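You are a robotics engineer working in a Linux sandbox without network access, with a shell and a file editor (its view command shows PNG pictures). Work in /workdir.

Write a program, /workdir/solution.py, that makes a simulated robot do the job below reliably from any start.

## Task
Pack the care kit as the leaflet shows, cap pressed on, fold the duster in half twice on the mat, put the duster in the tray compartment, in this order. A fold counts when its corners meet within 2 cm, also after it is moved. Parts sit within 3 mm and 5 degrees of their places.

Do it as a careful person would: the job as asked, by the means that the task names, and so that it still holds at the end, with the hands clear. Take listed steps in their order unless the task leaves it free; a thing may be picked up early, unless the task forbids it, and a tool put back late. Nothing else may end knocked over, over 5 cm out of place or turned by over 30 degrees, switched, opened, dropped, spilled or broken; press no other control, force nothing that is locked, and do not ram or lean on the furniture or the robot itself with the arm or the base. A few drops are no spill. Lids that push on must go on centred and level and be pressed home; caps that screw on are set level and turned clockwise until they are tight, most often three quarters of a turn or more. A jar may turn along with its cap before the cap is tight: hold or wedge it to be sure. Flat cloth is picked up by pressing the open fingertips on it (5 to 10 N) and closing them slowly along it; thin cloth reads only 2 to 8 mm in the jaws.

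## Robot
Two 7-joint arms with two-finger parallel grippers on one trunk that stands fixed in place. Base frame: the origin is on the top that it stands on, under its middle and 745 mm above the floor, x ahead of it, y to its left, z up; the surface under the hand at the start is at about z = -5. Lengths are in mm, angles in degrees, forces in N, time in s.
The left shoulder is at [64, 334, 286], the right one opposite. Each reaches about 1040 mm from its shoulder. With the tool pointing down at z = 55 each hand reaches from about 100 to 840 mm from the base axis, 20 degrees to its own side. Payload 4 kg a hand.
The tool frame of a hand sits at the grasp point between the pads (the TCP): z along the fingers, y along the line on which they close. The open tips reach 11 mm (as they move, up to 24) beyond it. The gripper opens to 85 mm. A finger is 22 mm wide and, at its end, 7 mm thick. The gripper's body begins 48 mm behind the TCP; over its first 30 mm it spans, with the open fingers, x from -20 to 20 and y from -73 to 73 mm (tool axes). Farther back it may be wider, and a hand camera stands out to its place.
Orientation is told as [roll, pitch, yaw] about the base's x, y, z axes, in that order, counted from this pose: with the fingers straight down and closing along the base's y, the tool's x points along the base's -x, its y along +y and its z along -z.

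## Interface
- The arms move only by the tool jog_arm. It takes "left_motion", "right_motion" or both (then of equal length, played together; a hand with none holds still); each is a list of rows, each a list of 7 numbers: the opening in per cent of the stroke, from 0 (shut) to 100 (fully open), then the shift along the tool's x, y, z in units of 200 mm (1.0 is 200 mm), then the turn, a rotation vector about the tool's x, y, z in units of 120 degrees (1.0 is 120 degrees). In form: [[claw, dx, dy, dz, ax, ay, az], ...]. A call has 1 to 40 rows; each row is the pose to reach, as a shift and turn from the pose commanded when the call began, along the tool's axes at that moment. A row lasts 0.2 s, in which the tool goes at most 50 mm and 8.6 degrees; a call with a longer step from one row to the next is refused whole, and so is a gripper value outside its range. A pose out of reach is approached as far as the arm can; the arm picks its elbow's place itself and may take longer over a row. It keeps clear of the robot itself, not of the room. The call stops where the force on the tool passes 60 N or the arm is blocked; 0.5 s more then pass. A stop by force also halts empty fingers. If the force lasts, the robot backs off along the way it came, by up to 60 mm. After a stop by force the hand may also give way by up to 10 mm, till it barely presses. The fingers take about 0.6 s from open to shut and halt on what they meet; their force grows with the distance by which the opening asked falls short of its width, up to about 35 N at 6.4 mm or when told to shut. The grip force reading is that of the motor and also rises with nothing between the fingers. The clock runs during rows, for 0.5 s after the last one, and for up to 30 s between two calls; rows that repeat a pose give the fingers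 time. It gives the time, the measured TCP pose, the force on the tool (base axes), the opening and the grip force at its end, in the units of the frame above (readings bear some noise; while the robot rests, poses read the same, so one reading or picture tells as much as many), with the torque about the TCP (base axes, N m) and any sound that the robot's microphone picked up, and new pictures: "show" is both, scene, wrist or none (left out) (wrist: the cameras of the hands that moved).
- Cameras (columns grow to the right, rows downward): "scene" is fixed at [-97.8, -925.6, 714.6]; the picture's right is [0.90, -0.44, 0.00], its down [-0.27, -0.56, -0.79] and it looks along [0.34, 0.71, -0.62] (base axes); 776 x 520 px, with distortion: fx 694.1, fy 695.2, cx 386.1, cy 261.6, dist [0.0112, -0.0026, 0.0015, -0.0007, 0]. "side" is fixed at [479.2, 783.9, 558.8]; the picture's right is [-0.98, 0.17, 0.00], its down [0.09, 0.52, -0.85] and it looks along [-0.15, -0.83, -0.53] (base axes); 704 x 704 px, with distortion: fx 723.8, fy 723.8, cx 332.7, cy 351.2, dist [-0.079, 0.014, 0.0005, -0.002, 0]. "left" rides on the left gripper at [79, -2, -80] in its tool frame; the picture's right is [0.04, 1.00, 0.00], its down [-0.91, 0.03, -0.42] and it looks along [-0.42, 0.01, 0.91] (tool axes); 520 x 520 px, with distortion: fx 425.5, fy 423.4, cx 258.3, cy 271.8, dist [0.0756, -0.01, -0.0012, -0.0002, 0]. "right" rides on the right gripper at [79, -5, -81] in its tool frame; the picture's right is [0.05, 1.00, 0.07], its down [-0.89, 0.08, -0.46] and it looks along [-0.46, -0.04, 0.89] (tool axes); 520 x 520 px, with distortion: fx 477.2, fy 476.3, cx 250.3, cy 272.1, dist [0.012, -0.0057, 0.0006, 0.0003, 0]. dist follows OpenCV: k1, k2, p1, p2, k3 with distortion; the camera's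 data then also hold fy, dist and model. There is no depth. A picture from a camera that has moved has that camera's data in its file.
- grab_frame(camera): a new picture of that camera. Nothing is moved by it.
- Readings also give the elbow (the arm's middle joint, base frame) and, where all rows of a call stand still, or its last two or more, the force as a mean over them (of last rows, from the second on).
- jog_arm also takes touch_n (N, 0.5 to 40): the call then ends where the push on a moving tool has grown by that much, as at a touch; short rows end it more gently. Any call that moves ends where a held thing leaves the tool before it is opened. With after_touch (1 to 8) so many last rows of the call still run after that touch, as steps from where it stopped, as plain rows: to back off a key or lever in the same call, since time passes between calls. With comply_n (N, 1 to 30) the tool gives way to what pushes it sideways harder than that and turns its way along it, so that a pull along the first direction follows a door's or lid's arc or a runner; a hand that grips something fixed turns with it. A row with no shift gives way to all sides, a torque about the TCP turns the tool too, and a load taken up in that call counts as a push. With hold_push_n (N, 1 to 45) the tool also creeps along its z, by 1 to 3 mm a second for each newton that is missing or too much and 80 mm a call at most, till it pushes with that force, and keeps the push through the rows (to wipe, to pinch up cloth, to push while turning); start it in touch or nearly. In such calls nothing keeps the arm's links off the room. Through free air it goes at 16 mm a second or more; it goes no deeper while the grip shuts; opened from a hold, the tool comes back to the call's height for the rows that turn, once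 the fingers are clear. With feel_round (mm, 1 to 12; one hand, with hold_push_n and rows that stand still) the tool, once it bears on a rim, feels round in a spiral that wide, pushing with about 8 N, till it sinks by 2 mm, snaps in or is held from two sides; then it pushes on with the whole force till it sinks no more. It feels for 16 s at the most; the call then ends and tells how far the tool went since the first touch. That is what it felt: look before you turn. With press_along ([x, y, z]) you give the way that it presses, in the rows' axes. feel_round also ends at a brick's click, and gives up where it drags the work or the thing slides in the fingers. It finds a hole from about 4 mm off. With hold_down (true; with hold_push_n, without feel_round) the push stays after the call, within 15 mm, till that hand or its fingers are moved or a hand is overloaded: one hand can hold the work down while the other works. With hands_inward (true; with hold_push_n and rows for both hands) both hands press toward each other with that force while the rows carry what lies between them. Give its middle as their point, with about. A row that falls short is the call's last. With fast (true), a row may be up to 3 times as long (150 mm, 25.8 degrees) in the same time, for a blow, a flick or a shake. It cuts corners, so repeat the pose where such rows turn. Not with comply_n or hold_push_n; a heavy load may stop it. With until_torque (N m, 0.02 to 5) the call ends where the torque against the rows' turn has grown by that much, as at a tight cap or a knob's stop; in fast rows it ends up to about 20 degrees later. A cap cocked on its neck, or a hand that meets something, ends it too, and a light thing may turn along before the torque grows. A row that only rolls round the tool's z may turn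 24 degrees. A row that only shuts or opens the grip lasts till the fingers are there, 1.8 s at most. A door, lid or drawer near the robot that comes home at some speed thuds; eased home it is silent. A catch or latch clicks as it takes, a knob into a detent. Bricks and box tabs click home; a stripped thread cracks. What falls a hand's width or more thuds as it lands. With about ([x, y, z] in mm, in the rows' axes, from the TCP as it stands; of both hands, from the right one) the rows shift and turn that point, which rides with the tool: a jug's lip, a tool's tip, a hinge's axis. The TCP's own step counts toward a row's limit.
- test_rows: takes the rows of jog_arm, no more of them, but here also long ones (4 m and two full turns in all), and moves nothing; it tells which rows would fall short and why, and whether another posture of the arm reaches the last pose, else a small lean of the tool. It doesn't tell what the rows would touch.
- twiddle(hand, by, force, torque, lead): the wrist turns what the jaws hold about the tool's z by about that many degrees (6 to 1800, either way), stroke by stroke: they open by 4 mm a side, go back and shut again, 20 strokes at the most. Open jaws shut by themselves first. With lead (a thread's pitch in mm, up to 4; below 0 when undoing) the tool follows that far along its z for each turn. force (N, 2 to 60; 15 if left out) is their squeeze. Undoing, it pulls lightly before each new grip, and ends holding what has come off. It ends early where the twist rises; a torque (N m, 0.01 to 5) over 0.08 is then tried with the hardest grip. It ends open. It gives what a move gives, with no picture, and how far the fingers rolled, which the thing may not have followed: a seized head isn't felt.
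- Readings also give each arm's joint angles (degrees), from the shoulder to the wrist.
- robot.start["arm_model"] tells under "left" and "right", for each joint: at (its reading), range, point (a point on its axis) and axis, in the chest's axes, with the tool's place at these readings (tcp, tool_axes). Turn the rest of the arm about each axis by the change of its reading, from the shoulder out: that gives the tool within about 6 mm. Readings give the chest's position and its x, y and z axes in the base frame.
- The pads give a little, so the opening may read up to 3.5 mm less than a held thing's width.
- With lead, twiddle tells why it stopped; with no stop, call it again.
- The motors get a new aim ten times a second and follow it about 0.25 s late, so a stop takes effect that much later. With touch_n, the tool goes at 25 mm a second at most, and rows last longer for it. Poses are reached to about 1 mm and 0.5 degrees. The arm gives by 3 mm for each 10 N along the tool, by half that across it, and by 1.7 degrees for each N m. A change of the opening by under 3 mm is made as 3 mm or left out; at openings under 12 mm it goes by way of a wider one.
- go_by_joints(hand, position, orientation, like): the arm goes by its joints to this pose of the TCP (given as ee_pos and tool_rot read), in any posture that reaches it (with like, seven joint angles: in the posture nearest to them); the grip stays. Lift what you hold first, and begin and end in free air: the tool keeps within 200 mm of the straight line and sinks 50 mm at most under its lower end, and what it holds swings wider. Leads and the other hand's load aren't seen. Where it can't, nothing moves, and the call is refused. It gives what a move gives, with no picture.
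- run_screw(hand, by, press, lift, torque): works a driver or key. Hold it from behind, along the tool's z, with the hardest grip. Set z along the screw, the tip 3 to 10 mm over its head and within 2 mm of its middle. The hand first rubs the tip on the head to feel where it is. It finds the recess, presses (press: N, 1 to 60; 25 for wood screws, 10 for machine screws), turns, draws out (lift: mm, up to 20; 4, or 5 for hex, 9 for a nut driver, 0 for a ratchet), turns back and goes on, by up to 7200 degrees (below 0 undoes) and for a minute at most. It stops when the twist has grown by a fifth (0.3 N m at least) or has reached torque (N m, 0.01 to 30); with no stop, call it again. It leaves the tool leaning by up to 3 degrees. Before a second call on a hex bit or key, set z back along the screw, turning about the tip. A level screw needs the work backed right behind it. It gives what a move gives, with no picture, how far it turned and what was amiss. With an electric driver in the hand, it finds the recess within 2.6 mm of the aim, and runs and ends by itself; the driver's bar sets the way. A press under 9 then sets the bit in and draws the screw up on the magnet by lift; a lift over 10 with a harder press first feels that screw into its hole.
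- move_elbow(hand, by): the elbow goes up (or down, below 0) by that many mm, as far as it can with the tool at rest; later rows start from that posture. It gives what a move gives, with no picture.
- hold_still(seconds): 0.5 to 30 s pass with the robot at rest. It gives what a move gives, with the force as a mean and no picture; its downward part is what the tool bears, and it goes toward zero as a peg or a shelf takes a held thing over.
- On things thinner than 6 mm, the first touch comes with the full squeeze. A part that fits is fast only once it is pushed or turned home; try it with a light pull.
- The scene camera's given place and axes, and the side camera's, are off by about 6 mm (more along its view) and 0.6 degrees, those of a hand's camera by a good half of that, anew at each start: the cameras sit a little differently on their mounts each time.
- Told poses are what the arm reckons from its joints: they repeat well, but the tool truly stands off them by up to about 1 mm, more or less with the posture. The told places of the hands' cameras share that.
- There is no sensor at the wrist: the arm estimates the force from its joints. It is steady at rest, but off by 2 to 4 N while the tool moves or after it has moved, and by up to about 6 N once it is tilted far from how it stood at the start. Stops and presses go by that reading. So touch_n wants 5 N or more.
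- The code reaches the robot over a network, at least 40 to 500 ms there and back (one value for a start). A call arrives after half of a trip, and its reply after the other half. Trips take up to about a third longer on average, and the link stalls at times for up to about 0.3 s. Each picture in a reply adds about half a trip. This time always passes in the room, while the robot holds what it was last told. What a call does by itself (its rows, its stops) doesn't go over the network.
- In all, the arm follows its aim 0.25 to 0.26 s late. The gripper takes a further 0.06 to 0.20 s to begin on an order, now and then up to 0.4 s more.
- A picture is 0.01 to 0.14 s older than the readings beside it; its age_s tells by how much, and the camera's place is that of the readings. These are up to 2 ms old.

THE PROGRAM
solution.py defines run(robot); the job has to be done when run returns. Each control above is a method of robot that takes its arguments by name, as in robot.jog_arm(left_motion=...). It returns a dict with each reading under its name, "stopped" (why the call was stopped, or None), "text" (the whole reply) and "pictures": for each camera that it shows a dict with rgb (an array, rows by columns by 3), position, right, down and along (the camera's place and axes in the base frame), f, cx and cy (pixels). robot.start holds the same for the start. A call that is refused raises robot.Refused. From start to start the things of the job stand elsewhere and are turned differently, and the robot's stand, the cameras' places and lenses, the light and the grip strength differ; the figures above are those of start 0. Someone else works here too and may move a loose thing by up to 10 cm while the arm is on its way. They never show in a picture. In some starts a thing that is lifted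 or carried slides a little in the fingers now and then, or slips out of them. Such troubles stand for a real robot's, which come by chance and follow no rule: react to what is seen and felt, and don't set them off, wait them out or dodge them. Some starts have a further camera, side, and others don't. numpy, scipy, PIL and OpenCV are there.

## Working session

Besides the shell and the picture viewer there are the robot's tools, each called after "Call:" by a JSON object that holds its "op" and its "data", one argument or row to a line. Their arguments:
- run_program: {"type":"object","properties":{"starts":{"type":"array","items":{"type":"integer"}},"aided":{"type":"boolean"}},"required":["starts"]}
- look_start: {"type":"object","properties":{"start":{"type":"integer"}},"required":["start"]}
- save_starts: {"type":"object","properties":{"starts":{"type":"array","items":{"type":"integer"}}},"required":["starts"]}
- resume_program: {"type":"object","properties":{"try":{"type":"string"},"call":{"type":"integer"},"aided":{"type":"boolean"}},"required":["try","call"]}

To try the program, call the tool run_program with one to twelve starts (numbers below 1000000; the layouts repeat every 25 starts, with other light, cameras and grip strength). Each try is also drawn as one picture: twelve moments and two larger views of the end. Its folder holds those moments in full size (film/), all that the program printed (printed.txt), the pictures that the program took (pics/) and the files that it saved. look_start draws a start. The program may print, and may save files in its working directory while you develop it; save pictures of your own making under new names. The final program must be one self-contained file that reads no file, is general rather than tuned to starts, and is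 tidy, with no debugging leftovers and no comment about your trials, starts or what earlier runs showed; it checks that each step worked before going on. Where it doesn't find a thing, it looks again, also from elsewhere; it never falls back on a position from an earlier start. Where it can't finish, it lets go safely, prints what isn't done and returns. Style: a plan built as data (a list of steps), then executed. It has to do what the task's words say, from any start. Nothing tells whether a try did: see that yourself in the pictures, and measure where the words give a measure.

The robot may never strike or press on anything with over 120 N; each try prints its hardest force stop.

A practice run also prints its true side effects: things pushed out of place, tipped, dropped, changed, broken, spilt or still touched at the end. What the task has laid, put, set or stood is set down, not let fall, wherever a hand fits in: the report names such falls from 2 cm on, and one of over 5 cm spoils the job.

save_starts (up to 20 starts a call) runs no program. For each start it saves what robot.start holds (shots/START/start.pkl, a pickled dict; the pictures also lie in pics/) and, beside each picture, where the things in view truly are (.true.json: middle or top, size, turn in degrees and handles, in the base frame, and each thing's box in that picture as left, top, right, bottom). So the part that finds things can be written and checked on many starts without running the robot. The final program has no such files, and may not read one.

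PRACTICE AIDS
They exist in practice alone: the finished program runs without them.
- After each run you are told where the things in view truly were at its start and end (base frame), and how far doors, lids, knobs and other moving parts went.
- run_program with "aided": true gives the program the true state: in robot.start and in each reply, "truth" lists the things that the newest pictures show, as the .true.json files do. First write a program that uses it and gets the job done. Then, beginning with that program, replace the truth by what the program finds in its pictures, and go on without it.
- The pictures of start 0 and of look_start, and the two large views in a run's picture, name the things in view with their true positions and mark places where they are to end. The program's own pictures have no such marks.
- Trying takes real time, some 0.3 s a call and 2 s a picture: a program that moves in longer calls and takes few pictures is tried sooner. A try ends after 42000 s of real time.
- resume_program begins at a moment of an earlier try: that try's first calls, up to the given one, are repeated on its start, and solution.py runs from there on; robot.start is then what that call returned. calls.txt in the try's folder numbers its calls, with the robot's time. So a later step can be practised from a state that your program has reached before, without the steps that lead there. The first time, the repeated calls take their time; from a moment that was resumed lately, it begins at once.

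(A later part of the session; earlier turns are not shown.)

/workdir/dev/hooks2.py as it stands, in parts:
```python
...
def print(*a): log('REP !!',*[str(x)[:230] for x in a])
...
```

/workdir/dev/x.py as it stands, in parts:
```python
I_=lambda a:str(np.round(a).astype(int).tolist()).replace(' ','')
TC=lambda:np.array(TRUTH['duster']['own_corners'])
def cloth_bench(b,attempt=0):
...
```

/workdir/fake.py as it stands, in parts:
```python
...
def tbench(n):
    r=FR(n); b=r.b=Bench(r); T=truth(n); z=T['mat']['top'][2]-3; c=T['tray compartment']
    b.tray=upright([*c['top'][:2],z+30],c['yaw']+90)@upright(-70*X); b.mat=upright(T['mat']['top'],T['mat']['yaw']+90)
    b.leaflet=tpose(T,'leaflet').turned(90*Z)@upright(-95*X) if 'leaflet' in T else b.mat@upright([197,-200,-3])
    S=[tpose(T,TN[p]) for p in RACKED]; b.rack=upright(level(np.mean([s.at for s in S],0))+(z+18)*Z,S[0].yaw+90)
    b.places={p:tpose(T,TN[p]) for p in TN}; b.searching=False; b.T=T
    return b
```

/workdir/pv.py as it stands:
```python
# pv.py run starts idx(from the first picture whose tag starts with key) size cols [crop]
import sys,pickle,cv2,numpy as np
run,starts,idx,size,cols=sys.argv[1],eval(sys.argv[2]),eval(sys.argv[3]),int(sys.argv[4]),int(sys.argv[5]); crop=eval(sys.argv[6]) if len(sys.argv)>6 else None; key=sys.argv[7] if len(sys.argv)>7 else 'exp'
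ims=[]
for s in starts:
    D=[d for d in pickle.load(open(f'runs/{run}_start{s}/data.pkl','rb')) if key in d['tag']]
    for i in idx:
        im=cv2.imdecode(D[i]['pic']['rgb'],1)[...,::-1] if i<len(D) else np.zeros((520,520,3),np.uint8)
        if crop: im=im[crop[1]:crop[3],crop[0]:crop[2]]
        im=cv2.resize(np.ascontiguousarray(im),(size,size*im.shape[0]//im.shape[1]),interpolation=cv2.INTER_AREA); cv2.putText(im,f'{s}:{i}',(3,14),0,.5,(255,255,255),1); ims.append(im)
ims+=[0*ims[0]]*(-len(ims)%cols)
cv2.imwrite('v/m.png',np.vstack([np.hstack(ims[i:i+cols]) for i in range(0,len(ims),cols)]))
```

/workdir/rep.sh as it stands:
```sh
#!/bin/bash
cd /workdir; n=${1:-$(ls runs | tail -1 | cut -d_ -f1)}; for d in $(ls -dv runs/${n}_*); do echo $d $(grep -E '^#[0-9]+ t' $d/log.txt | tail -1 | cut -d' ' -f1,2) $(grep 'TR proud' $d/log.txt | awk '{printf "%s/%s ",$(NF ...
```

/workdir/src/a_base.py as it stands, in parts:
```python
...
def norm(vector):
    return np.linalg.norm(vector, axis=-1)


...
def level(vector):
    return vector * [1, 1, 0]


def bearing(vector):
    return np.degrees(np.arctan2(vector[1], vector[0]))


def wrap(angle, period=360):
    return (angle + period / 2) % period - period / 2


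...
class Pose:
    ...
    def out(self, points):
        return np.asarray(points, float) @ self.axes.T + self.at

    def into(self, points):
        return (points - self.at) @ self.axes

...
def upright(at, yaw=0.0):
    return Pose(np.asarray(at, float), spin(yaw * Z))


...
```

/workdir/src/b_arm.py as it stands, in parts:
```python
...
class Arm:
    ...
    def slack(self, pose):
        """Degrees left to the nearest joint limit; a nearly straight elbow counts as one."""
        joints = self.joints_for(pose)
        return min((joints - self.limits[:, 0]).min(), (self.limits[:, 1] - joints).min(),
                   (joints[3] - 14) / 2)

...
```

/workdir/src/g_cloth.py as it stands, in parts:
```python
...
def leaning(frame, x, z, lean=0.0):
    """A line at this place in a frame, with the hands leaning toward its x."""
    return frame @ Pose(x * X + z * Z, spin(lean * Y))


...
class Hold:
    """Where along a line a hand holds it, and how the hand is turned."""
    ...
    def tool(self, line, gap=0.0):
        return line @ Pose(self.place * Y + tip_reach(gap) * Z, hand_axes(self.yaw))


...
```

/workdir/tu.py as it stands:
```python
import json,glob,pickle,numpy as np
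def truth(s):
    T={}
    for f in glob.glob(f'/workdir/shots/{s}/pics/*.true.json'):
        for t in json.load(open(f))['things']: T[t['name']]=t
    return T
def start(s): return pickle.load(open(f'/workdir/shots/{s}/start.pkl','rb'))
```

```bash
cd /workdir && ./rep.sh; python3 pv.py 048 '(0,2,6,11,1,4,5,7)' '(3,4,5,6,7,9)' 230 6 None fold
```

```text
runs/048_start0 #62 t134.4
> V
> grip 2.0 2.0
> mat  [[-4,140],[-4,-138],[-4,-141],[-3,138]] top 25
> strip [[-4,336,-25],[-5,69,-4],[0,64,-6],[-3,332,-26]]
> grip 2.0 le 25 [-1.3, 1.8, -0.4] [-0.9, 1.0, 0.1]
> held 33 [[-2,-69],[-3,-64],[3,-59],[2,-69]] top 32
> square 11 [[-2,-69],[-6,-68],[-8,-63],[2,-69]] top 17
> grip 6.0
> hung [[10,-55,-132],[2,-58,-131],[-8,-63,-123],[15,-58,-129]]
> final 12 [[-2,-66],[-5,-66],[-3,-66],[7,-68]] top 18
runs/048_start1 #62 t174.7
> V ('L', 42)
> grip 1.9 1.9
> mat  [[-4,140],[-2,-139],[-1,-141],[-1,137]] top 27
> strip [[-3,336,-25],[-4,67,-2],[1,64,-4],[-2,333,-26]]
> grip 2.4 le 10 [-0.5, -0.9, -0.9] [-0.2, -1.3, -1.3]
> held 26 [[-1,-70],[0,-64],[4,-61],[1,-68]] top 28
> square 6 [[-1,-70],[-5,-67],[-3,-66],[1,-68]] top 15
> grip 8.8
> hung [[14,-45,-136],[5,-49,-133],[-18,-70,-113],[16,-44,-134]]
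> final 34 [[6,-66],[4,-65],[16,-70],[25,-38]] top 19
runs/048_start2 #62 t140.6
> V ('hang', 0)
> grip 2.0 2.0
> mat  [[-5,139],[-5,-140],[-4,-141],[-4,137]] top 25
> strip [[-5,335,-25],[-5,67,-5],[-3,65,-6],[-4,333,-26]]
> grip 2.4 le 5 [1.5, -2.3, 2.4] [2.6, -3.0, 0.1]
> held 43 [[-1,-70],[-1,-61],[9,-56],[1,-68]] top 42
> square 16 [[-1,-70],[-13,-65],[-13,-61],[1,-68]] top 18
> grip 3.3
> hung [[-67,-68,-91],[-73,-64,-91],[-75,-60,-91],[-66,-67,-92]]
> final 9 [[-6,-65],[-10,-64],[-9,-59],[-3,-65]] top 16
runs/048_start4 #62 t140.1
> V ('L', 42) ('y0', 79) ('hang', 0)
> grip 2.0 2.3
> mat  [[-4,139],[-3,-140],[-2,-141],[-3,138]] top 27
> strip [[-5,331,-26],[-3,66,-12],[-1,65,-13],[-4,330,-27]]
> grip 2.3 le 25 [-0.7, -0.1, 1.2] [-0.6, -1.5, 2.3]
> held 30 [[0,-68],[-1,-64],[1,-58],[1,-69]] top 38
> square 9 [[0,-68],[-5,-67],[-5,-62],[1,-69]] top 15
> grip 5.9
> hung [[-60,-67,-92],[-65,-65,-92],[-66,-62,-91],[-60,-67,-93]]
> final 6 [[-2,-65],[-5,-65],[-3,-63],[1,-65]] top 15
runs/048_start5 #63 t171.2
> V ('L', 56) ('n', 3)
> grip 1.9 1.9
> mat  [[-2,139],[-4,-139],[5,-141],[8,136]] top 28
> strip [[-1,336,-26],[-2,64,-6],[42,71,-13],[7,330,-27]]
> grip 1.9 le 5 [-1.1, 2.5, 0.9] [0.2, 2.1, -0.4]
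> held 33 [[-2,-73],[-5,-87],[4,-78],[3,-65]] top 38
> square 28 [[-3,-74],[-8,-90],[-2,-81],[4,-65]] top 21
> grip 3.6
> hung [[7,-72,-132],[-12,-79,-129],[-22,-69,-123],[6,-63,-129]]
> final 17 [[-3,-73],[-8,-78],[-2,-76],[4,-66]] top 19
runs/048_start6 #62 t151.0
> V ('y0', 84)
> grip 2.0 2.4
> mat  [[-3,138],[-4,-140],[-2,-142],[-3,137]] top 28
> strip [[-5,337,-25],[-5,68,-1],[1,64,-2],[-5,335,-26]]
> grip 2.0 le 25 [2.3, 0.9, 0.9] [1.7, 1.8, 0.5]
> held 28 [[-1,-68],[4,-69],[8,-66],[1,-69]] top 29
> square 3 [[-1,-68],[0,-69],[1,-70],[1,-69]] top 15
> grip 12.9
> hung [[-71,44,-173],[-81,32,-170],[-16,-49,-118],[1,-63,-128]]
> final 133 [[115,44],[23,34],[48,-53],[71,-74]] top 197
runs/048_start7 #62 t162.0
> V ('uz', 3.5) ('hang', 0)
> grip 4.4 3.0
> mat  [[-3,140],[-4,-139],[0,-143],[-3,136]] top 27
> strip [[-4,334,-25],[-3,67,-8],[2,65,-10],[-4,331,-26]]
> grip 2.2 le 20 [1.1, 2.2, -1.2] [0.8, 2.4, 2.1]
> held 36 [[-1,-69],[-3,-68],[0,-58],[1,-69]] top 38
> square 16 [[-1,-69],[-11,-72],[-13,-64],[1,-69]] top 18
> grip 3.7
> hung [[-68,-71,-92],[-70,-75,-91],[-74,-66,-91],[-65,-71,-92]]
> final 7 [[-2,-68],[-2,-72],[-4,-66],[2,-68]] top 16
runs/048_start11 #62 t132.8
> V ('y0', 84) ('hang', 0)
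> grip 2.0 2.0
> mat  [[-4,139],[-4,-140],[2,-143],[-3,136]] top 24
> strip [[-2,336,-26],[-3,69,-1],[5,65,-3],[-2,334,-27]]
> grip 2.4 le 25 [1.2, 3.0, -0.5] [0.1, -0.3, -2.7]
> held 31 [[-1,-69],[-2,-67],[4,-59],[1,-69]] top 29
> square 9 [[-1,-69],[-6,-71],[-6,-65],[1,-69]] top 15
> grip 3.2
> hung [[-63,-68,-92],[-66,-69,-91],[-67,-65,-90],[-61,-68,-93]]
> final 6 [[-4,-65],[-5,-68],[-2,-66],[0,-66]] top 13
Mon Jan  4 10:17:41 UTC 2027
```

View /workdir/v/m.png

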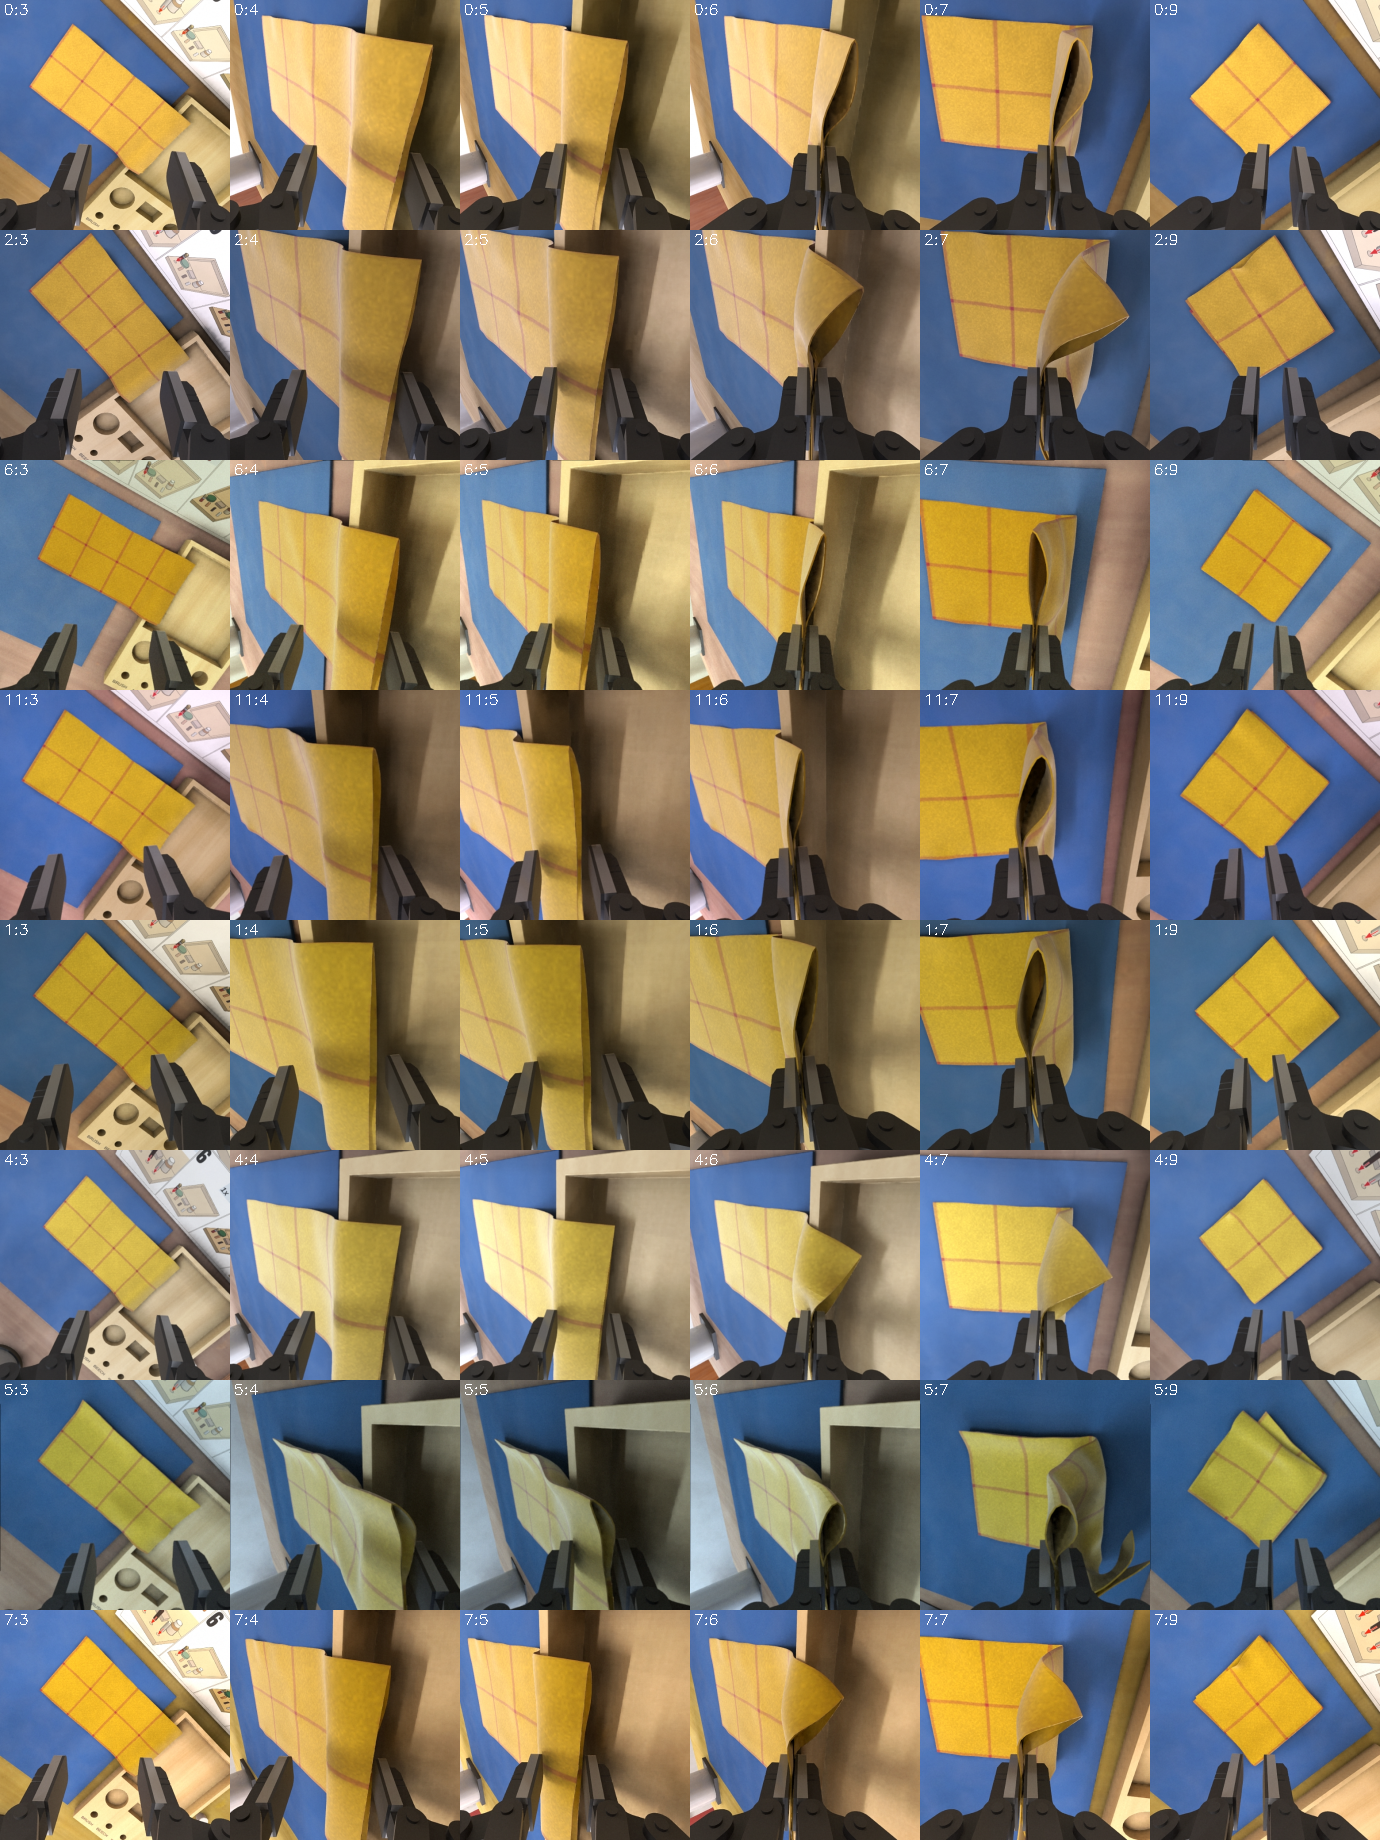

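```bash
cd /workdir && python3 pv.py 048 '(6,1,0,4,11,2)' '(0,1,2)' 260 6 None stow
```

```text
(no output)
```

View /workdir/v/m.png

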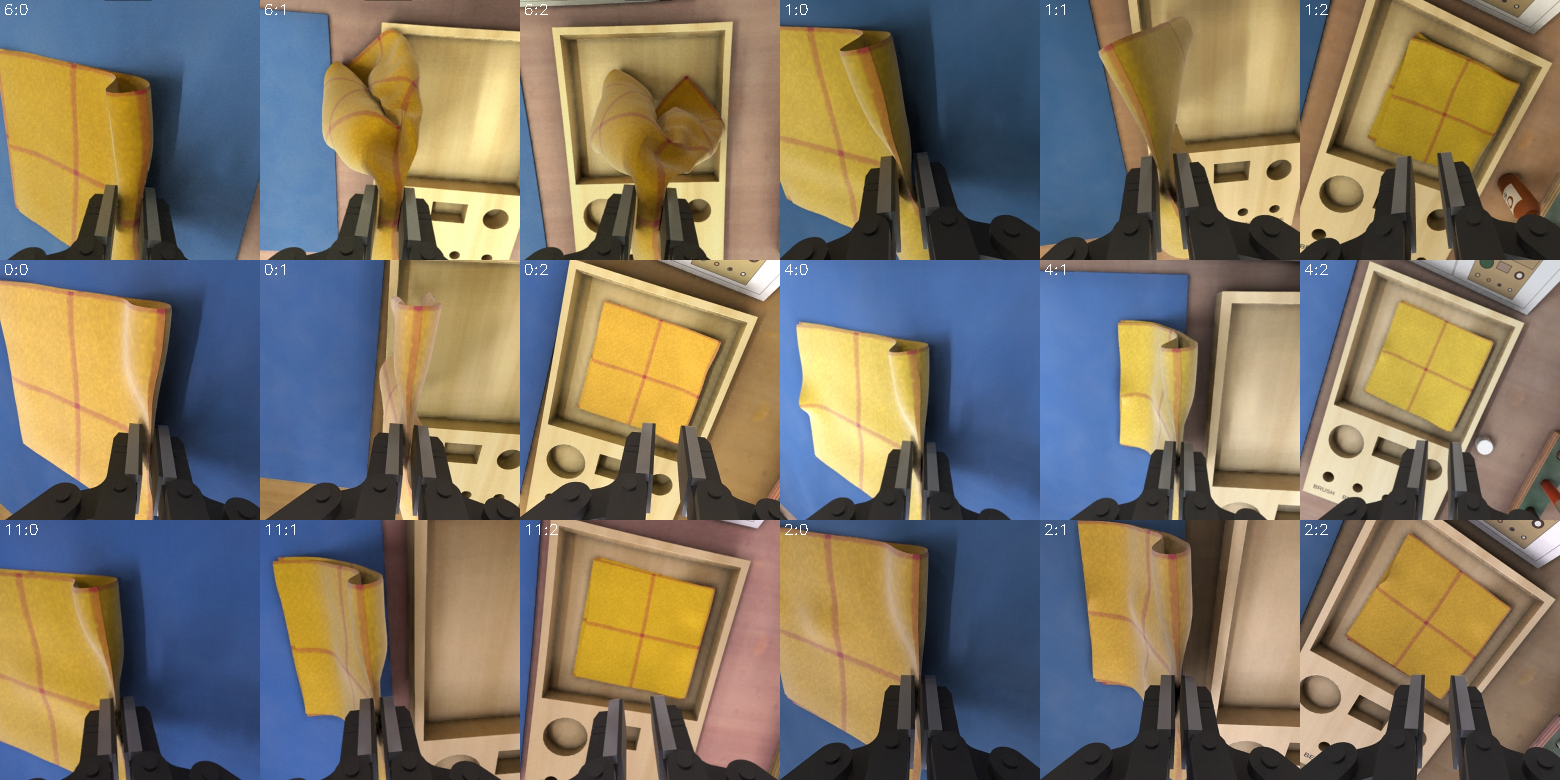

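```bash
cd /workdir && cat src/f_pack.py; cat fake.py | cut -c1-220
```

```text
# ---------------------------------------------------------------------------------------------
# Packing
# ---------------------------------------------------------------------------------------------

PICK_MARGIN, DROP_MARGIN = 14, 8
PECKS = sorted(product(np.arange(-4, 5) * 1.2, np.arange(-2, 3) * 1.1), key=lambda aside: np.hypot(*np.multiply(aside, (1, 2))))


@dataclass(frozen=True)
class Transfer:
    """A way to move a part: its poses before and after, and the tool's pose in the part's frame."""
    cost: float
    source: Pose
    target: Pose
    grip: Pose


def width_in(part, grip):
    """How wide a part is between the fingers."""
    return 2 * part.shape.half[int(abs(grip.axes[1, 1]) > 0.5)]


def fingertips(tool, gap):
    return tool.out([(x, y, tip_reach(gap)) for x in (-PAD_HALF_WIDTH, PAD_HALF_WIDTH) for y in (-gap / 2, gap / 2)])


def grip_on(bench, part, pose, yaw, pitch):
    """The tool's pose in a part's frame that holds it by its upper end, with the tips off the ground."""
    axes = hand_axes(yaw, pitch)
    width = width_in(part, Pose(Z, axes))
    beyond_middle = part.middle[2] - part.overlap + 10 * abs(cos(pitch)) + PAD_HALF_WIDTH * abs(sin(pitch))
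    pads = part.middle + np.sign(90 - abs(pitch)) * beyond_middle * Z
    tool = pose @ Pose(pads - axes[:, 2] * (tip_reach(width) - 10), axes)
    short = bench.floor_at(pose.out(pads)) + 1.5 - fingertips(tool, width)[:, 2].min()
    return pose.inverse() @ (tool + max(short, 0) * Z)


def site_cost(arm, tool, gap, blocks, rise):
    """How awkward it is to bring the tool straight down to a pose; infinite if it can't be done."""
    lean = np.degrees(np.arctan2(tool.axes[2, 0], -tool.axes[2, 2]))
    if abs(tool.axes[2, 1]) > 0.2 or not -48 < lean < 62:
        return np.inf
    poses = [tool + height * Z for height in np.linspace(0, rise, 3)]
    slack = min(map(arm.slack, poses))
    if slack < 1:
        return np.inf
    lowest = fingertips(tool, gap)[:, 2].min()
    room = arm.clearance(poses, [block for block in blocks if block.top > lowest - 0.5], gap, np.empty((0, 3)))
    if room < 1:
        return np.inf
    twist, bend, roll = abs(arm.joints_for(tool)[4:])
    return (2 * max(0, 8 - slack) + 0.3 * max(0, 14 - room) ** 2 + 0.3 * abs(lean)
            + 0.15 * twist + max(0, 15 - bend) + 0.05 * roll)


def turns_of(part, pose):
    """The poses in which a part looks the same, turned about its own axis."""
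    if part.shape.rough:
        return [pose, pose @ upright(np.zeros(3), 180)]
    return [pose @ upright(np.zeros(3), bearing(pose.axes[2]) + yaw) for yaw in range(0, 360, 10)]


def plan_transfer(bench, part, source, target):
    """The handiest way to take a part from one pose to another in one grip, if there is one."""
    arm, best = bench.right, Transfer(np.inf, source, target, None)
    rise = part.overlap + 30
    at_source, at_target = bench.blocks(arm, part), bench.blocks(arm, part, BOTTLE if part is CAP else part)
    sources = [source, part.turned(source, 180 * Y)] if part in EITHER_END_UP else [source]
    for pitch in sorted(range(-180, 180, 5), key=abs):
        for end_up, yaw in product(sources, (0, 90) if part.shape.rough else (0,)):
            if target.axes[2, 2] > 0.9 and (0.6 * abs(pitch) >= best.cost or abs(pitch) > 60):
                continue
            width = width_in(part, upright(Z, yaw))
            picks = [(pose, grip_on(bench, part, pose, yaw, pitch)) for pose in turns_of(part, end_up)
                     if abs((pose.axes @ hand_axes(yaw))[2, 1]) < 0.2]
            costs = [site_cost(arm, pose @ grip, width + PICK_MARGIN, at_source, rise) for pose, grip in picks]
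            if min(costs, default=np.inf) < best.cost:
                pose, grip = picks[np.argmin(costs)]
                for goal in turns_of(part, target):
                    cost = min(costs) + site_cost(arm, goal @ grip + 4 * Z, width + DROP_MARGIN, at_target, rise)
                    if cost < best.cost:
                        best = Transfer(cost, pose, goal, grip)
    return best if best.grip else None


def free_spot(bench, part):
    """A bare place on the table between the parts' places and the right arm's reach."""
    blocks = bench.ground()[1:] + bench.parts(part) + bench.room()
    spots = [bench.tray.out([x, y, -TRAY_HEIGHT]) for x in range(-260, 170, 20) for y in range(-300, 110, 20)]
    return max(spots, key=lambda spot: min(80, *(block.distance(spot + Z) for block in blocks))
               - 0.15 * abs(norm(level(spot - bench.right.shoulder)) - 400) - 0.1 * norm(spot - bench.tray.at))


def plan_detour(bench, part, source):
    """A way to put a part down on the table so that it is easier to pack from there, if there is one."""
    spot = free_spot(bench, part)
    inward = bearing(bench.right.shoulder - spot)
    rests = (part.rest(spot, spin((inward + yaw) * Z) @ spin(tip * Y) @ spin(90 * Z))
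             for tip, yaw in ((0, 0), (0, 90), (90, 0), (90, 180)))
    return next(filter(None, (plan_transfer(bench, part, source, rest) for rest in rests)), None)


def drag_clear(bench, part):
    """Draw a part that can't be gripped a little toward free room, under the shut fingertips."""
    arm, pose = bench.right, bench.places[part]
    skin, blocks = pose.out(part.skin), bench.blocks(arm, part)
    top = level(pose.out(part.middle)) + (skin[:, 2].max() + tip_reach(0)) * Z
    walls = [block for block in blocks if block.top > skin[:, 2].min() + 4]
    ways = sorted(ring(1.0, 0, 24), key=lambda way: -min(wall.distance(skin + 20 * way).min() for wall in walls))
    for way, lead, pitch, turn in product(ways[:9], (-8, -4, 0, 4), (0, -15, 15, -30), (0, 180)):
        tool = Pose(top + lead * way, hand_axes(bearing(way) + turn, pitch))
        tool = tool + -level(tip_reach(0) * tool.axes[:, 2])
        if site_cost(arm, tool, 0, blocks, 50) < np.inf:
            arm.set_gap(0)
            arm.travel(tool + 50 * Z, bench.blocks(arm))
            arm.settle(tool + 10 * Z)
            arm.move(tool + -6 * Z, step=1, touch_n=5)
            arm.move(arm.aim + 2 * (9 - lead) * way, step=3)
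            arm.move(arm.aim + 50 * Z, step=15)
            return


def approach(bench, part, transfer):
    """Bring the open hand over a part and see that it is still there. Gives its pose, if it is."""
    arm, width = bench.right, width_in(part, transfer.grip)
    above = transfer.source @ transfer.grip + (part.overlap + 30) * Z
    arm.set_gap(width + PICK_MARGIN)
    arm.travel(above, bench.blocks(arm))
    arm.move(above)
    pose, score = bench.judge(part, [transfer.source], [arm.look()], reaches=WIDE)[0]
    return pose if score > LIKELY - 0.1 else None


def shut_on(arm, part, width):
    arm.move((arm.aim, width), (arm.aim, width - 6), (arm.aim, 0), rows=2, dwell=2)
    if abs(arm.gap + 1.5 - width) > 4.5:
        raise Trouble(f"the fingers did not shut on the {part.name}")


def grip_seen(part, grip, view, blocks=()):
    """The grip on a held part as a picture shows it: the part may have slid down or swung between the pads."""
    tool, across = view.tool, grip.axes[:, 1]
    held = tool @ grip.inverse()
    pivot = grip.out((tip_reach(width_in(part, grip)) - 12) * Z)
    best, most = held, 0.3
    for (sway, swing), slide in product(((0.25, 0), (1, 0), (1, -7), (1, 7)), range(-6, 18, 3)):
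        give = np.r_[np.where(abs(across) > 0.5, 0.4, sway) + 4 * abs(held.axes[2]), 0.15 + 6 * sway * abs(across)]
        guess = held @ Pose(0 * Z, spin(swing * across)) + -slide * Z
        pose = fit(part.shape, guess, [view], give, blocks, pivot=pivot)
        share = support(part.shape, pose, [view], blocks) - 0.005 * norm(pose.at - held.at) - 0.13 * (sway - 0.25)
        if share > most:
            best, most = pose, share
    return best.inverse() @ tool


def pull_out(arm, part, width):
    """Lift a gripped part. One that sits tight is drawn out slowly, with a new grip after each stroke."""
    start = arm.aim
    for _ in range(6):
        for rise in range(7, 23, 3):
            arm.move(start + rise * Z, step=3 if rise == 7 else 0.3, dwell=1)
            if arm.pose.at[2] > arm.aim.at[2] - 2.5:
                arm.move(start + 45 * Z, step=12)
                arm.check()
                return
        start = start + 3 * Z
        arm.move(arm.pose, (arm.pose, width + 3), rows=3)
        arm.move(start, step=4)
        shut_on(arm, part, width)
    raise Trouble(f"the {part.name} does not come out")


def pick(bench, part, pose, grip):
    """Take a part from above and lift it. Gives the grip on it."""
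    arm, tool, width = bench.right, pose @ grip, width_in(part, grip)
    arm.settle(Pose(level(tool.at) + arm.aim.at[2] * Z, tool.axes))
    if not arm.move(tool, step=5, touch_n=9) and arm.pose.at[2] > tool.at[2] + 3:
        raise Trouble(f"the fingers met something above the {part.name}")
    grip = grip @ upright(tool.into(arm.pose.at) * [1, 0, 1])
    shut_on(arm, part, width)
    pull_out(arm, part, width)
    arm.load = grip.into(part.skin[::3])
    return grip_seen(part, grip, look_at_load(arm, part, grip), bench.ground())


def look_at_load(arm, part, grip):
    if arm.gap < width_in(part, grip) - 6:
        raise Trouble(f"the {part.name} slipped out of the fingers")
    return arm.look()


def hover(bench, part, target, grip):
    """Hold a part over its seat and see again how both lie. Gives the seat's pose and the grip."""
    arm = bench.right
    arm.settle(target @ grip + (part.depth + 22) * Z)
    view = look_at_load(arm, part, grip)
    grip = grip_seen(part, grip, view)
    screens = bench.parts() + [part.block(view.tool @ grip.inverse())]
    tray = fit(TRAY, bench.tray, [view], (5, 5, 0.3, 0, 0, 0.7), screens, WIDE, level(part.seat.at))
    if support(TRAY, tray, [view], screens) < 0.4:
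        bench.tray_moved = True
        raise Trouble("the tray is not where it was")
    target, bench.tray = tray @ bench.tray.inverse() @ target, tray
    return target, grip


def insert(bench, part, target, grip):
    """Lower a held part into its seat; where it lands on the rim, try again a little aside."""
    arm = bench.right
    arm.travel(target @ grip + (part.depth + 30) * Z, bench.blocks(arm))
    for count in (7, 25):
        target, grip = hover(bench, part, target, grip)
        home, clear = target @ grip, part.depth + 7
        lowest = max(-3, bench.tray.at[2] + 1.5 - fingertips(home, arm.gap)[:, 2].min())
        for along, across in PECKS[:count]:
            aside = along * np.cross(home.axes[:, 1], Z) + across * home.axes[:, 1]
            arm.settle(home + aside + clear * Z)
            arm.move(home + aside + lowest * Z, step=1.5, touch_n=6)
            height = arm.pose.at[2] - home.at[2]
            if height < part.depth - 5.5:
                return
            clear = max(height, part.depth - 1) + 2.5
    arm.move(arm.aim + 15 * Z)
    raise Trouble(f"the {part.name} did not go into its seat")


def release(bench, rise):
    """Open the right hand a little and take it straight up."""
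    arm = bench.right
    arm.load = np.empty((0, 3))
    arm.set_gap(arm.gap + DROP_MARGIN, 3)
    arm.move(arm.aim + rise * Z, step=15)


def set_down(bench, part, target, grip):
    """Put a held part down on the table."""
    arm = bench.right
    arm.travel(target @ grip + 30 * Z, bench.blocks(arm))
    arm.move(target @ grip + -4 * Z, step=2.5, touch_n=6)
    release(bench, part.overlap + 30)
    bench.lose(part, target.at)


def press_home(bench, part, most):
    """Press on a part in its seat with the shut fingertips, harder and harder until it snaps or the most."""
    arm, top = bench.right, bench.places[part].out(2 * part.middle)
    blocks = bench.blocks(arm, part)
    tools = [Pose(top + tip_reach(0) * Z, hand_axes(yaw)) for yaw in range(0, 360, 15)]
    tool = min(tools, key=lambda tool: site_cost(arm, tool + -8 * Z, 0, blocks, 40))
    arm.set_gap(0)
    arm.travel(tool + 25 * Z, bench.blocks(arm))
    arm.settle(tool + 8 * Z)
    arm.move(tool + -(part.depth + 3) * Z, step=2, touch_n=7)
    push(arm, most)
    arm.move(tool + 30 * Z, step=10)


def push(arm, most):
    """Bear down in small steps until something snaps or the force is reached, then ease off."""
    for _ in range(14):
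        arm.move(arm.aim + -2 * Z, step=1, dwell=1)
        if "snap" in arm.body.reply["text"] or arm.reading("force")[2] > most:
            break
    arm.move(arm.pose, step=3)


def proud_by(bench, part):
    """How far a part in its seat stands above its place."""
    arm, seat = bench.right, bench.tray @ part.seat
    arm.set_gap(STROKE)
    views = [view for turn in (-50, 50) for view in bench.look_at(arm, seat.out(2 * part.middle), 220, turn, -15, part)]
    bench.tray = fit(TRAY, bench.tray, views, (5, 5, 0.3, 0, 0, 1), bench.parts(part) + [part.block(seat)], WIDE)
    seat = bench.tray @ part.seat
    guesses = [seat + rise * Z for rise in np.arange(0, part.depth, 4)]
    bench.places[part], score = bench.judge(part, guesses, views, (0.6, 0.6, 3, 1, 1, 1))[0]
    if score < LIKELY - 0.1:
        bench.lose(part, seat.at)
        raise Trouble(f"the {part.name} is not in its seat")
    return bench.places[part].at[2] - seat.at[2]


def in_seat(bench, part):
    off = (bench.tray @ part.seat).inverse() @ bench.places[part]
    if part in EITHER_END_UP and off.axes[2, 2] < 0:
        off = part.turned(off, 180 * Y)
    return norm(off.at[:2]) < 2.5 and off.at[2] < part.depth - 4 and off.axes[2, 2] > cos(5)


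def advance(bench, part):
    """Take a part to its seat or, where that can't be done in one grip, bring it into a better pose for it."""
    arm, source = bench.right, bench.places[part]
    direct = plan_transfer(bench, part, source, bench.tray @ part.seat)
    transfer = direct or plan_detour(bench, part, source)
    if not transfer:
        drag_clear(bench, part)
    pose = transfer and approach(bench, part, transfer)
    bench.lose(part, source.at)
    if not pose:
        return
    try:
        grip = pick(bench, part, pose, transfer.grip)
        if direct:
            insert(bench, part, transfer.target, grip)
            if part is CAP:
                push(arm, 20)
            release(bench, part.overlap + 30)
            bench.places[part] = bench.tray @ part.seat
        else:
            set_down(bench, part, transfer.target, grip)
    except Trouble:
        if len(arm.load) and arm.gap > 8:
            set_down(bench, part, pose, transfer.grip)
        else:
            bench.lose(part, arm.pose.at)
            release(bench, 40)
        raise


def pack(bench, _attempt, part):
    """Take a part to its seat in the tray and see that it is home."""
    if bench.tray_moved:
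        bench.find_tray(bench.look_around(OVERVIEW, 600, 0))
    for _ in range(6):
        if part not in bench.places:
            bench.search(part)
        if in_seat(bench, part):
            break
        advance(bench, part)
    else:
        raise Trouble(f"the {part.name} could not be taken to its seat")
    for force in (30, 45, 52):
        if proud_by(bench, part) < (1.5 if part is CAP else 2.2):
            break
        press_home(bench, part, force)
    else:
        if proud_by(bench, part) > 3:
            raise Trouble(f"the {part.name} does not go home")
    bench.packed.append(part)


exec(open('/workdir/ds.py').read())
from tu import start
import copy
class FR:
    class Refused(Exception): pass
    def __init__(s,n): s.start=start(n); s.r={k:v for k,v in s.start.items() if k!='pictures'}; s.r.update(stopped=None,text=''); s.log=[]; s.b=None
    def grab_frame(s,camera): return s.start
    def setp(s,h,p):
        a=getattr(s.b,h); s.r[h+'_ee_pos']=p.at; s.r[h+'_tool_rot']=Rotation.from_matrix(p.axes@FINGERS_DOWN).as_euler('xyz',degrees=True); s.r[h+'_joint angles']=a.joints_for(p); s.log.append((h,p))
    def go_by_joints(s,hand,position,orientation,like):
        s.setp(hand,Pose(np.array(position),Rotation.from_euler('xyz',orientation,degrees=True).as_matrix()@FINGERS_DOWN)); return s.r
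    def jog_arm(s,**k):
        for h in('left','right'):
            if h+'_motion' in k: a=getattr(s.b,h); s.setp(h,a.aim); s.r[h+'_finger_gap']=a.aim_gap
        return s.r
def tbench(n):
    r=FR(n); b=r.b=Bench(r); T=truth(n); z=T['mat']['top'][2]-3; c=T['tray compartment']
    b.tray=upright([*c['top'][:2],z+30],c['yaw']+90)@upright(-70*X); b.mat=upright(T['mat']['top'],T['mat']['yaw']+90)
    b.leaflet=tpose(T,'leaflet').turned(90*Z)@upright(-95*X) if 'leaflet' in T else b.mat@upright([197,-200,-3])
    S=[tpose(T,TN[p]) for p in RACKED]; b.rack=upright(level(np.mean([s.at for s in S],0))+(z+18)*Z,S[0].yaw+90)
    b.places={p:tpose(T,TN[p]) for p in TN}; b.searching=False; b.T=T
    return b
```

```bash
cd /workdir && cat > t18.py <<'E'
exec(open('fake.py').read())
for n in range(25):
    b=tbench(n); C=np.array(b.T['duster']['own_corners']); du=upright(level(C.mean(0))+b.mat.at[2]*Z,b.mat.yaw+wrap(bearing(C[3]-C[0])-b.mat.yaw,90))
    o=[]
    for pl in (113,89,66):
        o.append([round(min(b.left.slack(Hold(b.left,pl,y).tool(du+h*Z)) for h in (0,172)),1) for y in (90,-90)])
    r=norm(level(du.out(113*Y)-b.left.shoulder))
    E=b.tray@upright([69,336,-27],-90)
    le=[round(max(b.right.slack(Hold(b.right,0,y).tool(leaning(E,15,15,-l))) for y in (90,-90))) for l in (25,10,0,-10)]
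    print(n,round(r),str(np.array(o).tolist()).replace(' ',''),'le',le,'mat',np.round(b.tray.into(b.mat.at)[:2]),round(wrap(b.mat.yaw-b.tray.yaw)),'du',np.round(b.mat.into(du.at)[:2]),round(wrap(du.yaw-b.mat.yaw)))
E
python3 t18.py 2>&1 | tail -26
```

```text
0 312 [[13.1,13.1],[15.1,15.1],[17.2,17.2]] le [7, 21, 27, 33] mat [ 16. 305.] -3 du [13. 11.] 6
1 308 [[12.6,12.6],[13.3,13.3],[14.2,14.2]] le [-7, 12, 21, 28] mat [ -8. 326.] 1 du [-13.  14.] 5
2 317 [[14.1,14.1],[14.5,14.5],[15.1,15.1]] le [-7, 4, 17, 25] mat [-13. 312.] 2 du [12. 20.] 4
3 239 [[0.1,0.1],[2.0,2.0],[4.0,4.0]] le [-7, 17, 24, 30] mat [  9. 313.] -3 du [ 2. 19.] 11
4 250 [[1.9,1.9],[3.5,3.5],[5.4,5.4]] le [8, 22, 29, 35] mat [  5. 319.] 0 du [-10.  26.] 6
5 243 [[0.9,0.9],[1.6,1.6],[2.7,2.7]] le [-7, 5, 17, 24] mat [ 18. 314.] -3 du [-13.  22.] 10
6 386 [[26.8,26.8],[30.2,30.2],[33.7,32.5]] le [33, 39, 43, 37] mat [ -5. 346.] 1 du [-19. -11.] 8
7 266 [[4.8,4.8],[6.8,6.8],[9.0,9.0]] le [5, 21, 28, 33] mat [ -0. 312.] 1 du [ -6. -20.] 1
8 266 [[4.8,4.8],[6.1,6.1],[7.7,7.7]] le [-7, 10, 20, 27] mat [  4. 311.] -1 du [ 6. 21.] 12
9 252 [[2.2,2.2],[3.5,3.5],[5.2,5.2]] le [-7, 15, 23, 29] mat [ 28. 334.] -5 du [ 3. 16.] 12
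10 285 [[8.4,8.4],[8.5,8.5],[8.9,8.9]] le [-7, 10, 20, 28] mat [-14. 342.] 3 du [-16.  29.] 8
11 288 [[9.0,9.0],[11.0,11.0],[13.1,13.1]] le [11, 24, 30, 35] mat [  4. 307.] 0 du [-5. 18.] 4
12 322 [[15.1,15.1],[18.8,18.8],[22.5,22.5]] le [44, 38, 36, 35] mat [ 13. 327.] -2 du [-11. -35.] 7
13 261 [[4.0,4.0],[5.5,5.5],[7.3,7.3]] le [-7, 15, 24, 31] mat [  8. 331.] -1 du [ -7. -25.] 11
14 404 [[30.4,30.4],[34.1,31.5],[37.8,29.7]] le [37, 44, 36, 29] mat [-20. 319.] 2 du [ -4. -25.] 4
15 279 [[7.0,7.0],[9.1,9.1],[11.3,11.3]] le [9, 23, 29, 35] mat [ -2. 317.] 0 du [ -2. -17.] 3
16 388 [[27.2,27.2],[30.9,30.9],[34.6,29.0]] le [30, 38, 42, 40] mat [  3. 309.] 0 du [ -6. -16.] 10
17 288 [[9.0,9.0],[10.0,10.0],[11.2,11.2]] le [-7, 15, 23, 29] mat [ 25. 325.] -4 du [11. 19.] 7
18 232 [[-1.3,-1.3],[0.1,0.1],[1.7,1.7]] le [-7, 14, 24, 31] mat [-40. 319.] 7 du [ 14. -15.] 7
19 276 [[6.6,6.6],[7.8,7.8],[9.2,9.2]] le [-7, 8, 19, 26] mat [ -3. 300.] -1 du [-9. 17.] 7
20 272 [[5.8,5.8],[6.7,6.7],[7.9,7.9]] le [-7, 16, 24, 30] mat [ 25. 317.] -5 du [12. 33.] 6
21 317 [[14.2,14.2],[18.1,18.1],[22.1,17.3]] le [42, 40, 36, 35] mat [  4. 310.] 0 du [ 15. -29.] 6
22 248 [[1.6,1.6],[3.3,3.3],[5.3,5.3]] le [13, 25, 31, 36] mat [ 26. 313.] -5 du [12. 33.] 7
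23 291 [[9.3,9.3],[9.3,9.3],[9.7,9.7]] le [-7, 16, 24, 31] mat [ 31. 331.] -6 du [10. 25.] 6
24 303 [[11.5,11.5],[13.0,13.0],[14.7,14.7]] le [-7, 14, 23, 30] mat [  2. 323.] -2 du [ -0. -30.] 9
```

```bash
cd /workdir && grep -n ' l ' runs/048_start5/log.txt | sed -n 2,14p | cut -c1-330; grep -h -o "out of reach.\{0,160\}" runs/04[0-8]*/log.txt | cut -c1-150 | sort | uniq -c | sort -rn | head -5; python3 - <<'E'
from tu import *
for n in (0,25,50,75,100,1,26): print(n,truth(n)['duster']['own_corners'][0],truth(n)['mat']['top'])
print(start(0)['arm_model']['left']['range'])
E
```

```text
10:#7 t27.8 jog l  [201.3, 278.6, 451.0] [-0.2, -0.1, 160.2] F [0.3, 0.7, 0.8] gap 55.7 0.1 q [18, -21, -1, 96, 0, 105, 1] 
11:#8 t33.0 go_ l  [301.1, 368.0, 141.0] [0.0, 0.2, 105.6] F [0.5, 1.2, 0.4] gap 55.7 0.1 q [-9, 8, 0, 136, 0, 37, 84] 
12:#9 t34.5 go_ l  [299.9, 368.0, 100.6] [0.0, 0.2, 105.6] F [0.0, 1.7, 1.0] gap 55.7 0.0 q [-9, 15, 0, 140, 0, 26, 84] 
13:#10 t35.6 jog l  [300.1, 367.9, 75.9] [0.0, 0.2, 105.6] F [-1.3, -0.2, -0.2] gap 55.7 0.0 q [-10, 20, 0, 141, 0, 19, 84] 
15:#11 t36.8 jog l  [300.1, 367.1, 40.6] [0.0, 0.2, 105.6] F [-0.8, 1.4, 1.8] gap 55.7 0.1 q [-10, 27, 0, 144, 0, 9, 84] 
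17:#12 t38.1 jog l  [300.6, 367.3, 25.0] [0.0, 0.2, 105.6] F [0.2, 0.5, 1.6] gap 55.7 0.2 q [-10, 31, 0, 144, 0, 5, 84] 
19:#13 t40.5 jog l {'hold_push_n': 8} [300.8, 367.5, 21.7] [0.0, 0.2, 105.6] F [0.1, 1.2, 7.7] gap 55.7 0.3 q [-10, 31, 0, 144, 0, 4, 84] 
21:#14 t43.1 jog l {'hold_push_n': 8} [300.5, 367.1, 25.8] [-0.1, 0.0, 105.6] F [0.0, 0.0, 9.3] gap 26.4 2.3 q [-9, 30, 0, 144, 0, 5, 84] 
23:#15 t45.0 jog l  [300.0, 367.8, 27.5] [0.0, 0.0, 105.6] F [-0.7, -0.2, 1.0] gap 28.8 0.1 q [-9, 30, 0, 144, 0, 6, 84] ['stopped in row 4 (left hand): the held thing left the tool; the commanded pose is now the measured one']
25:#16 t62.3 jog l  [299.9, 367.8, 28.3] [0.0, 0.0, 105.6] F [-0.9, -0.5, 0.5] gap 1.9 42.6 q [-9, 30, 0, 144, 0, 6, 84] 
28:#17 t66.1 jog l  [299.6, 370.6, 197.4] [0.0, 0.0, 105.7] F [-0.1, 1.0, -1.0] gap 1.9 43.3 q [-11, 0, -1, 129, 0, 51, 84] 
30:#18 t68.2 jog l  [248.0, 340.4, 197.1] [0.2, 0.2, 99.2] F [-0.1, 0.5, 0.7] gap 1.9 43.2 q [-8, -8, -4, 136, -1, 52, 86] 
32:#19 t74.8 jog l  [429.9, 368.7, 38.5] [9.8, 0.0, 99.1] F [-1.2, 1.2, 2.2] gap 1.9 42.7 q [-8, 39, -3, 110, 2, 41, 86] 
0 [222.0, 251.0, -1.0] [373.0, 133.0, -2.0]
25 [222.0, 251.0, -1.0] [373.0, 133.0, -2.0]
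50 [222.0, 251.0, -1.0] [373.0, 133.0, -2.0]
75 [222.0, 251.0, -1.0] [373.0, 133.0, -2.0]
100 [222.0, 251.0, -1.0] [373.0, 133.0, -2.0]
1 [229.0, 327.0, 3.0] [386.0, 184.0, 2.0]
26 [229.0, 327.0, 3.0] [386.0, 184.0, 2.0]
[[-175.0, 175.0], [-126.0, 126.0], [-175.0, 175.0], [2.0, 145.0], [-175.0, 175.0], [-117.0, 117.0], [-175.0, 175.0]]
```

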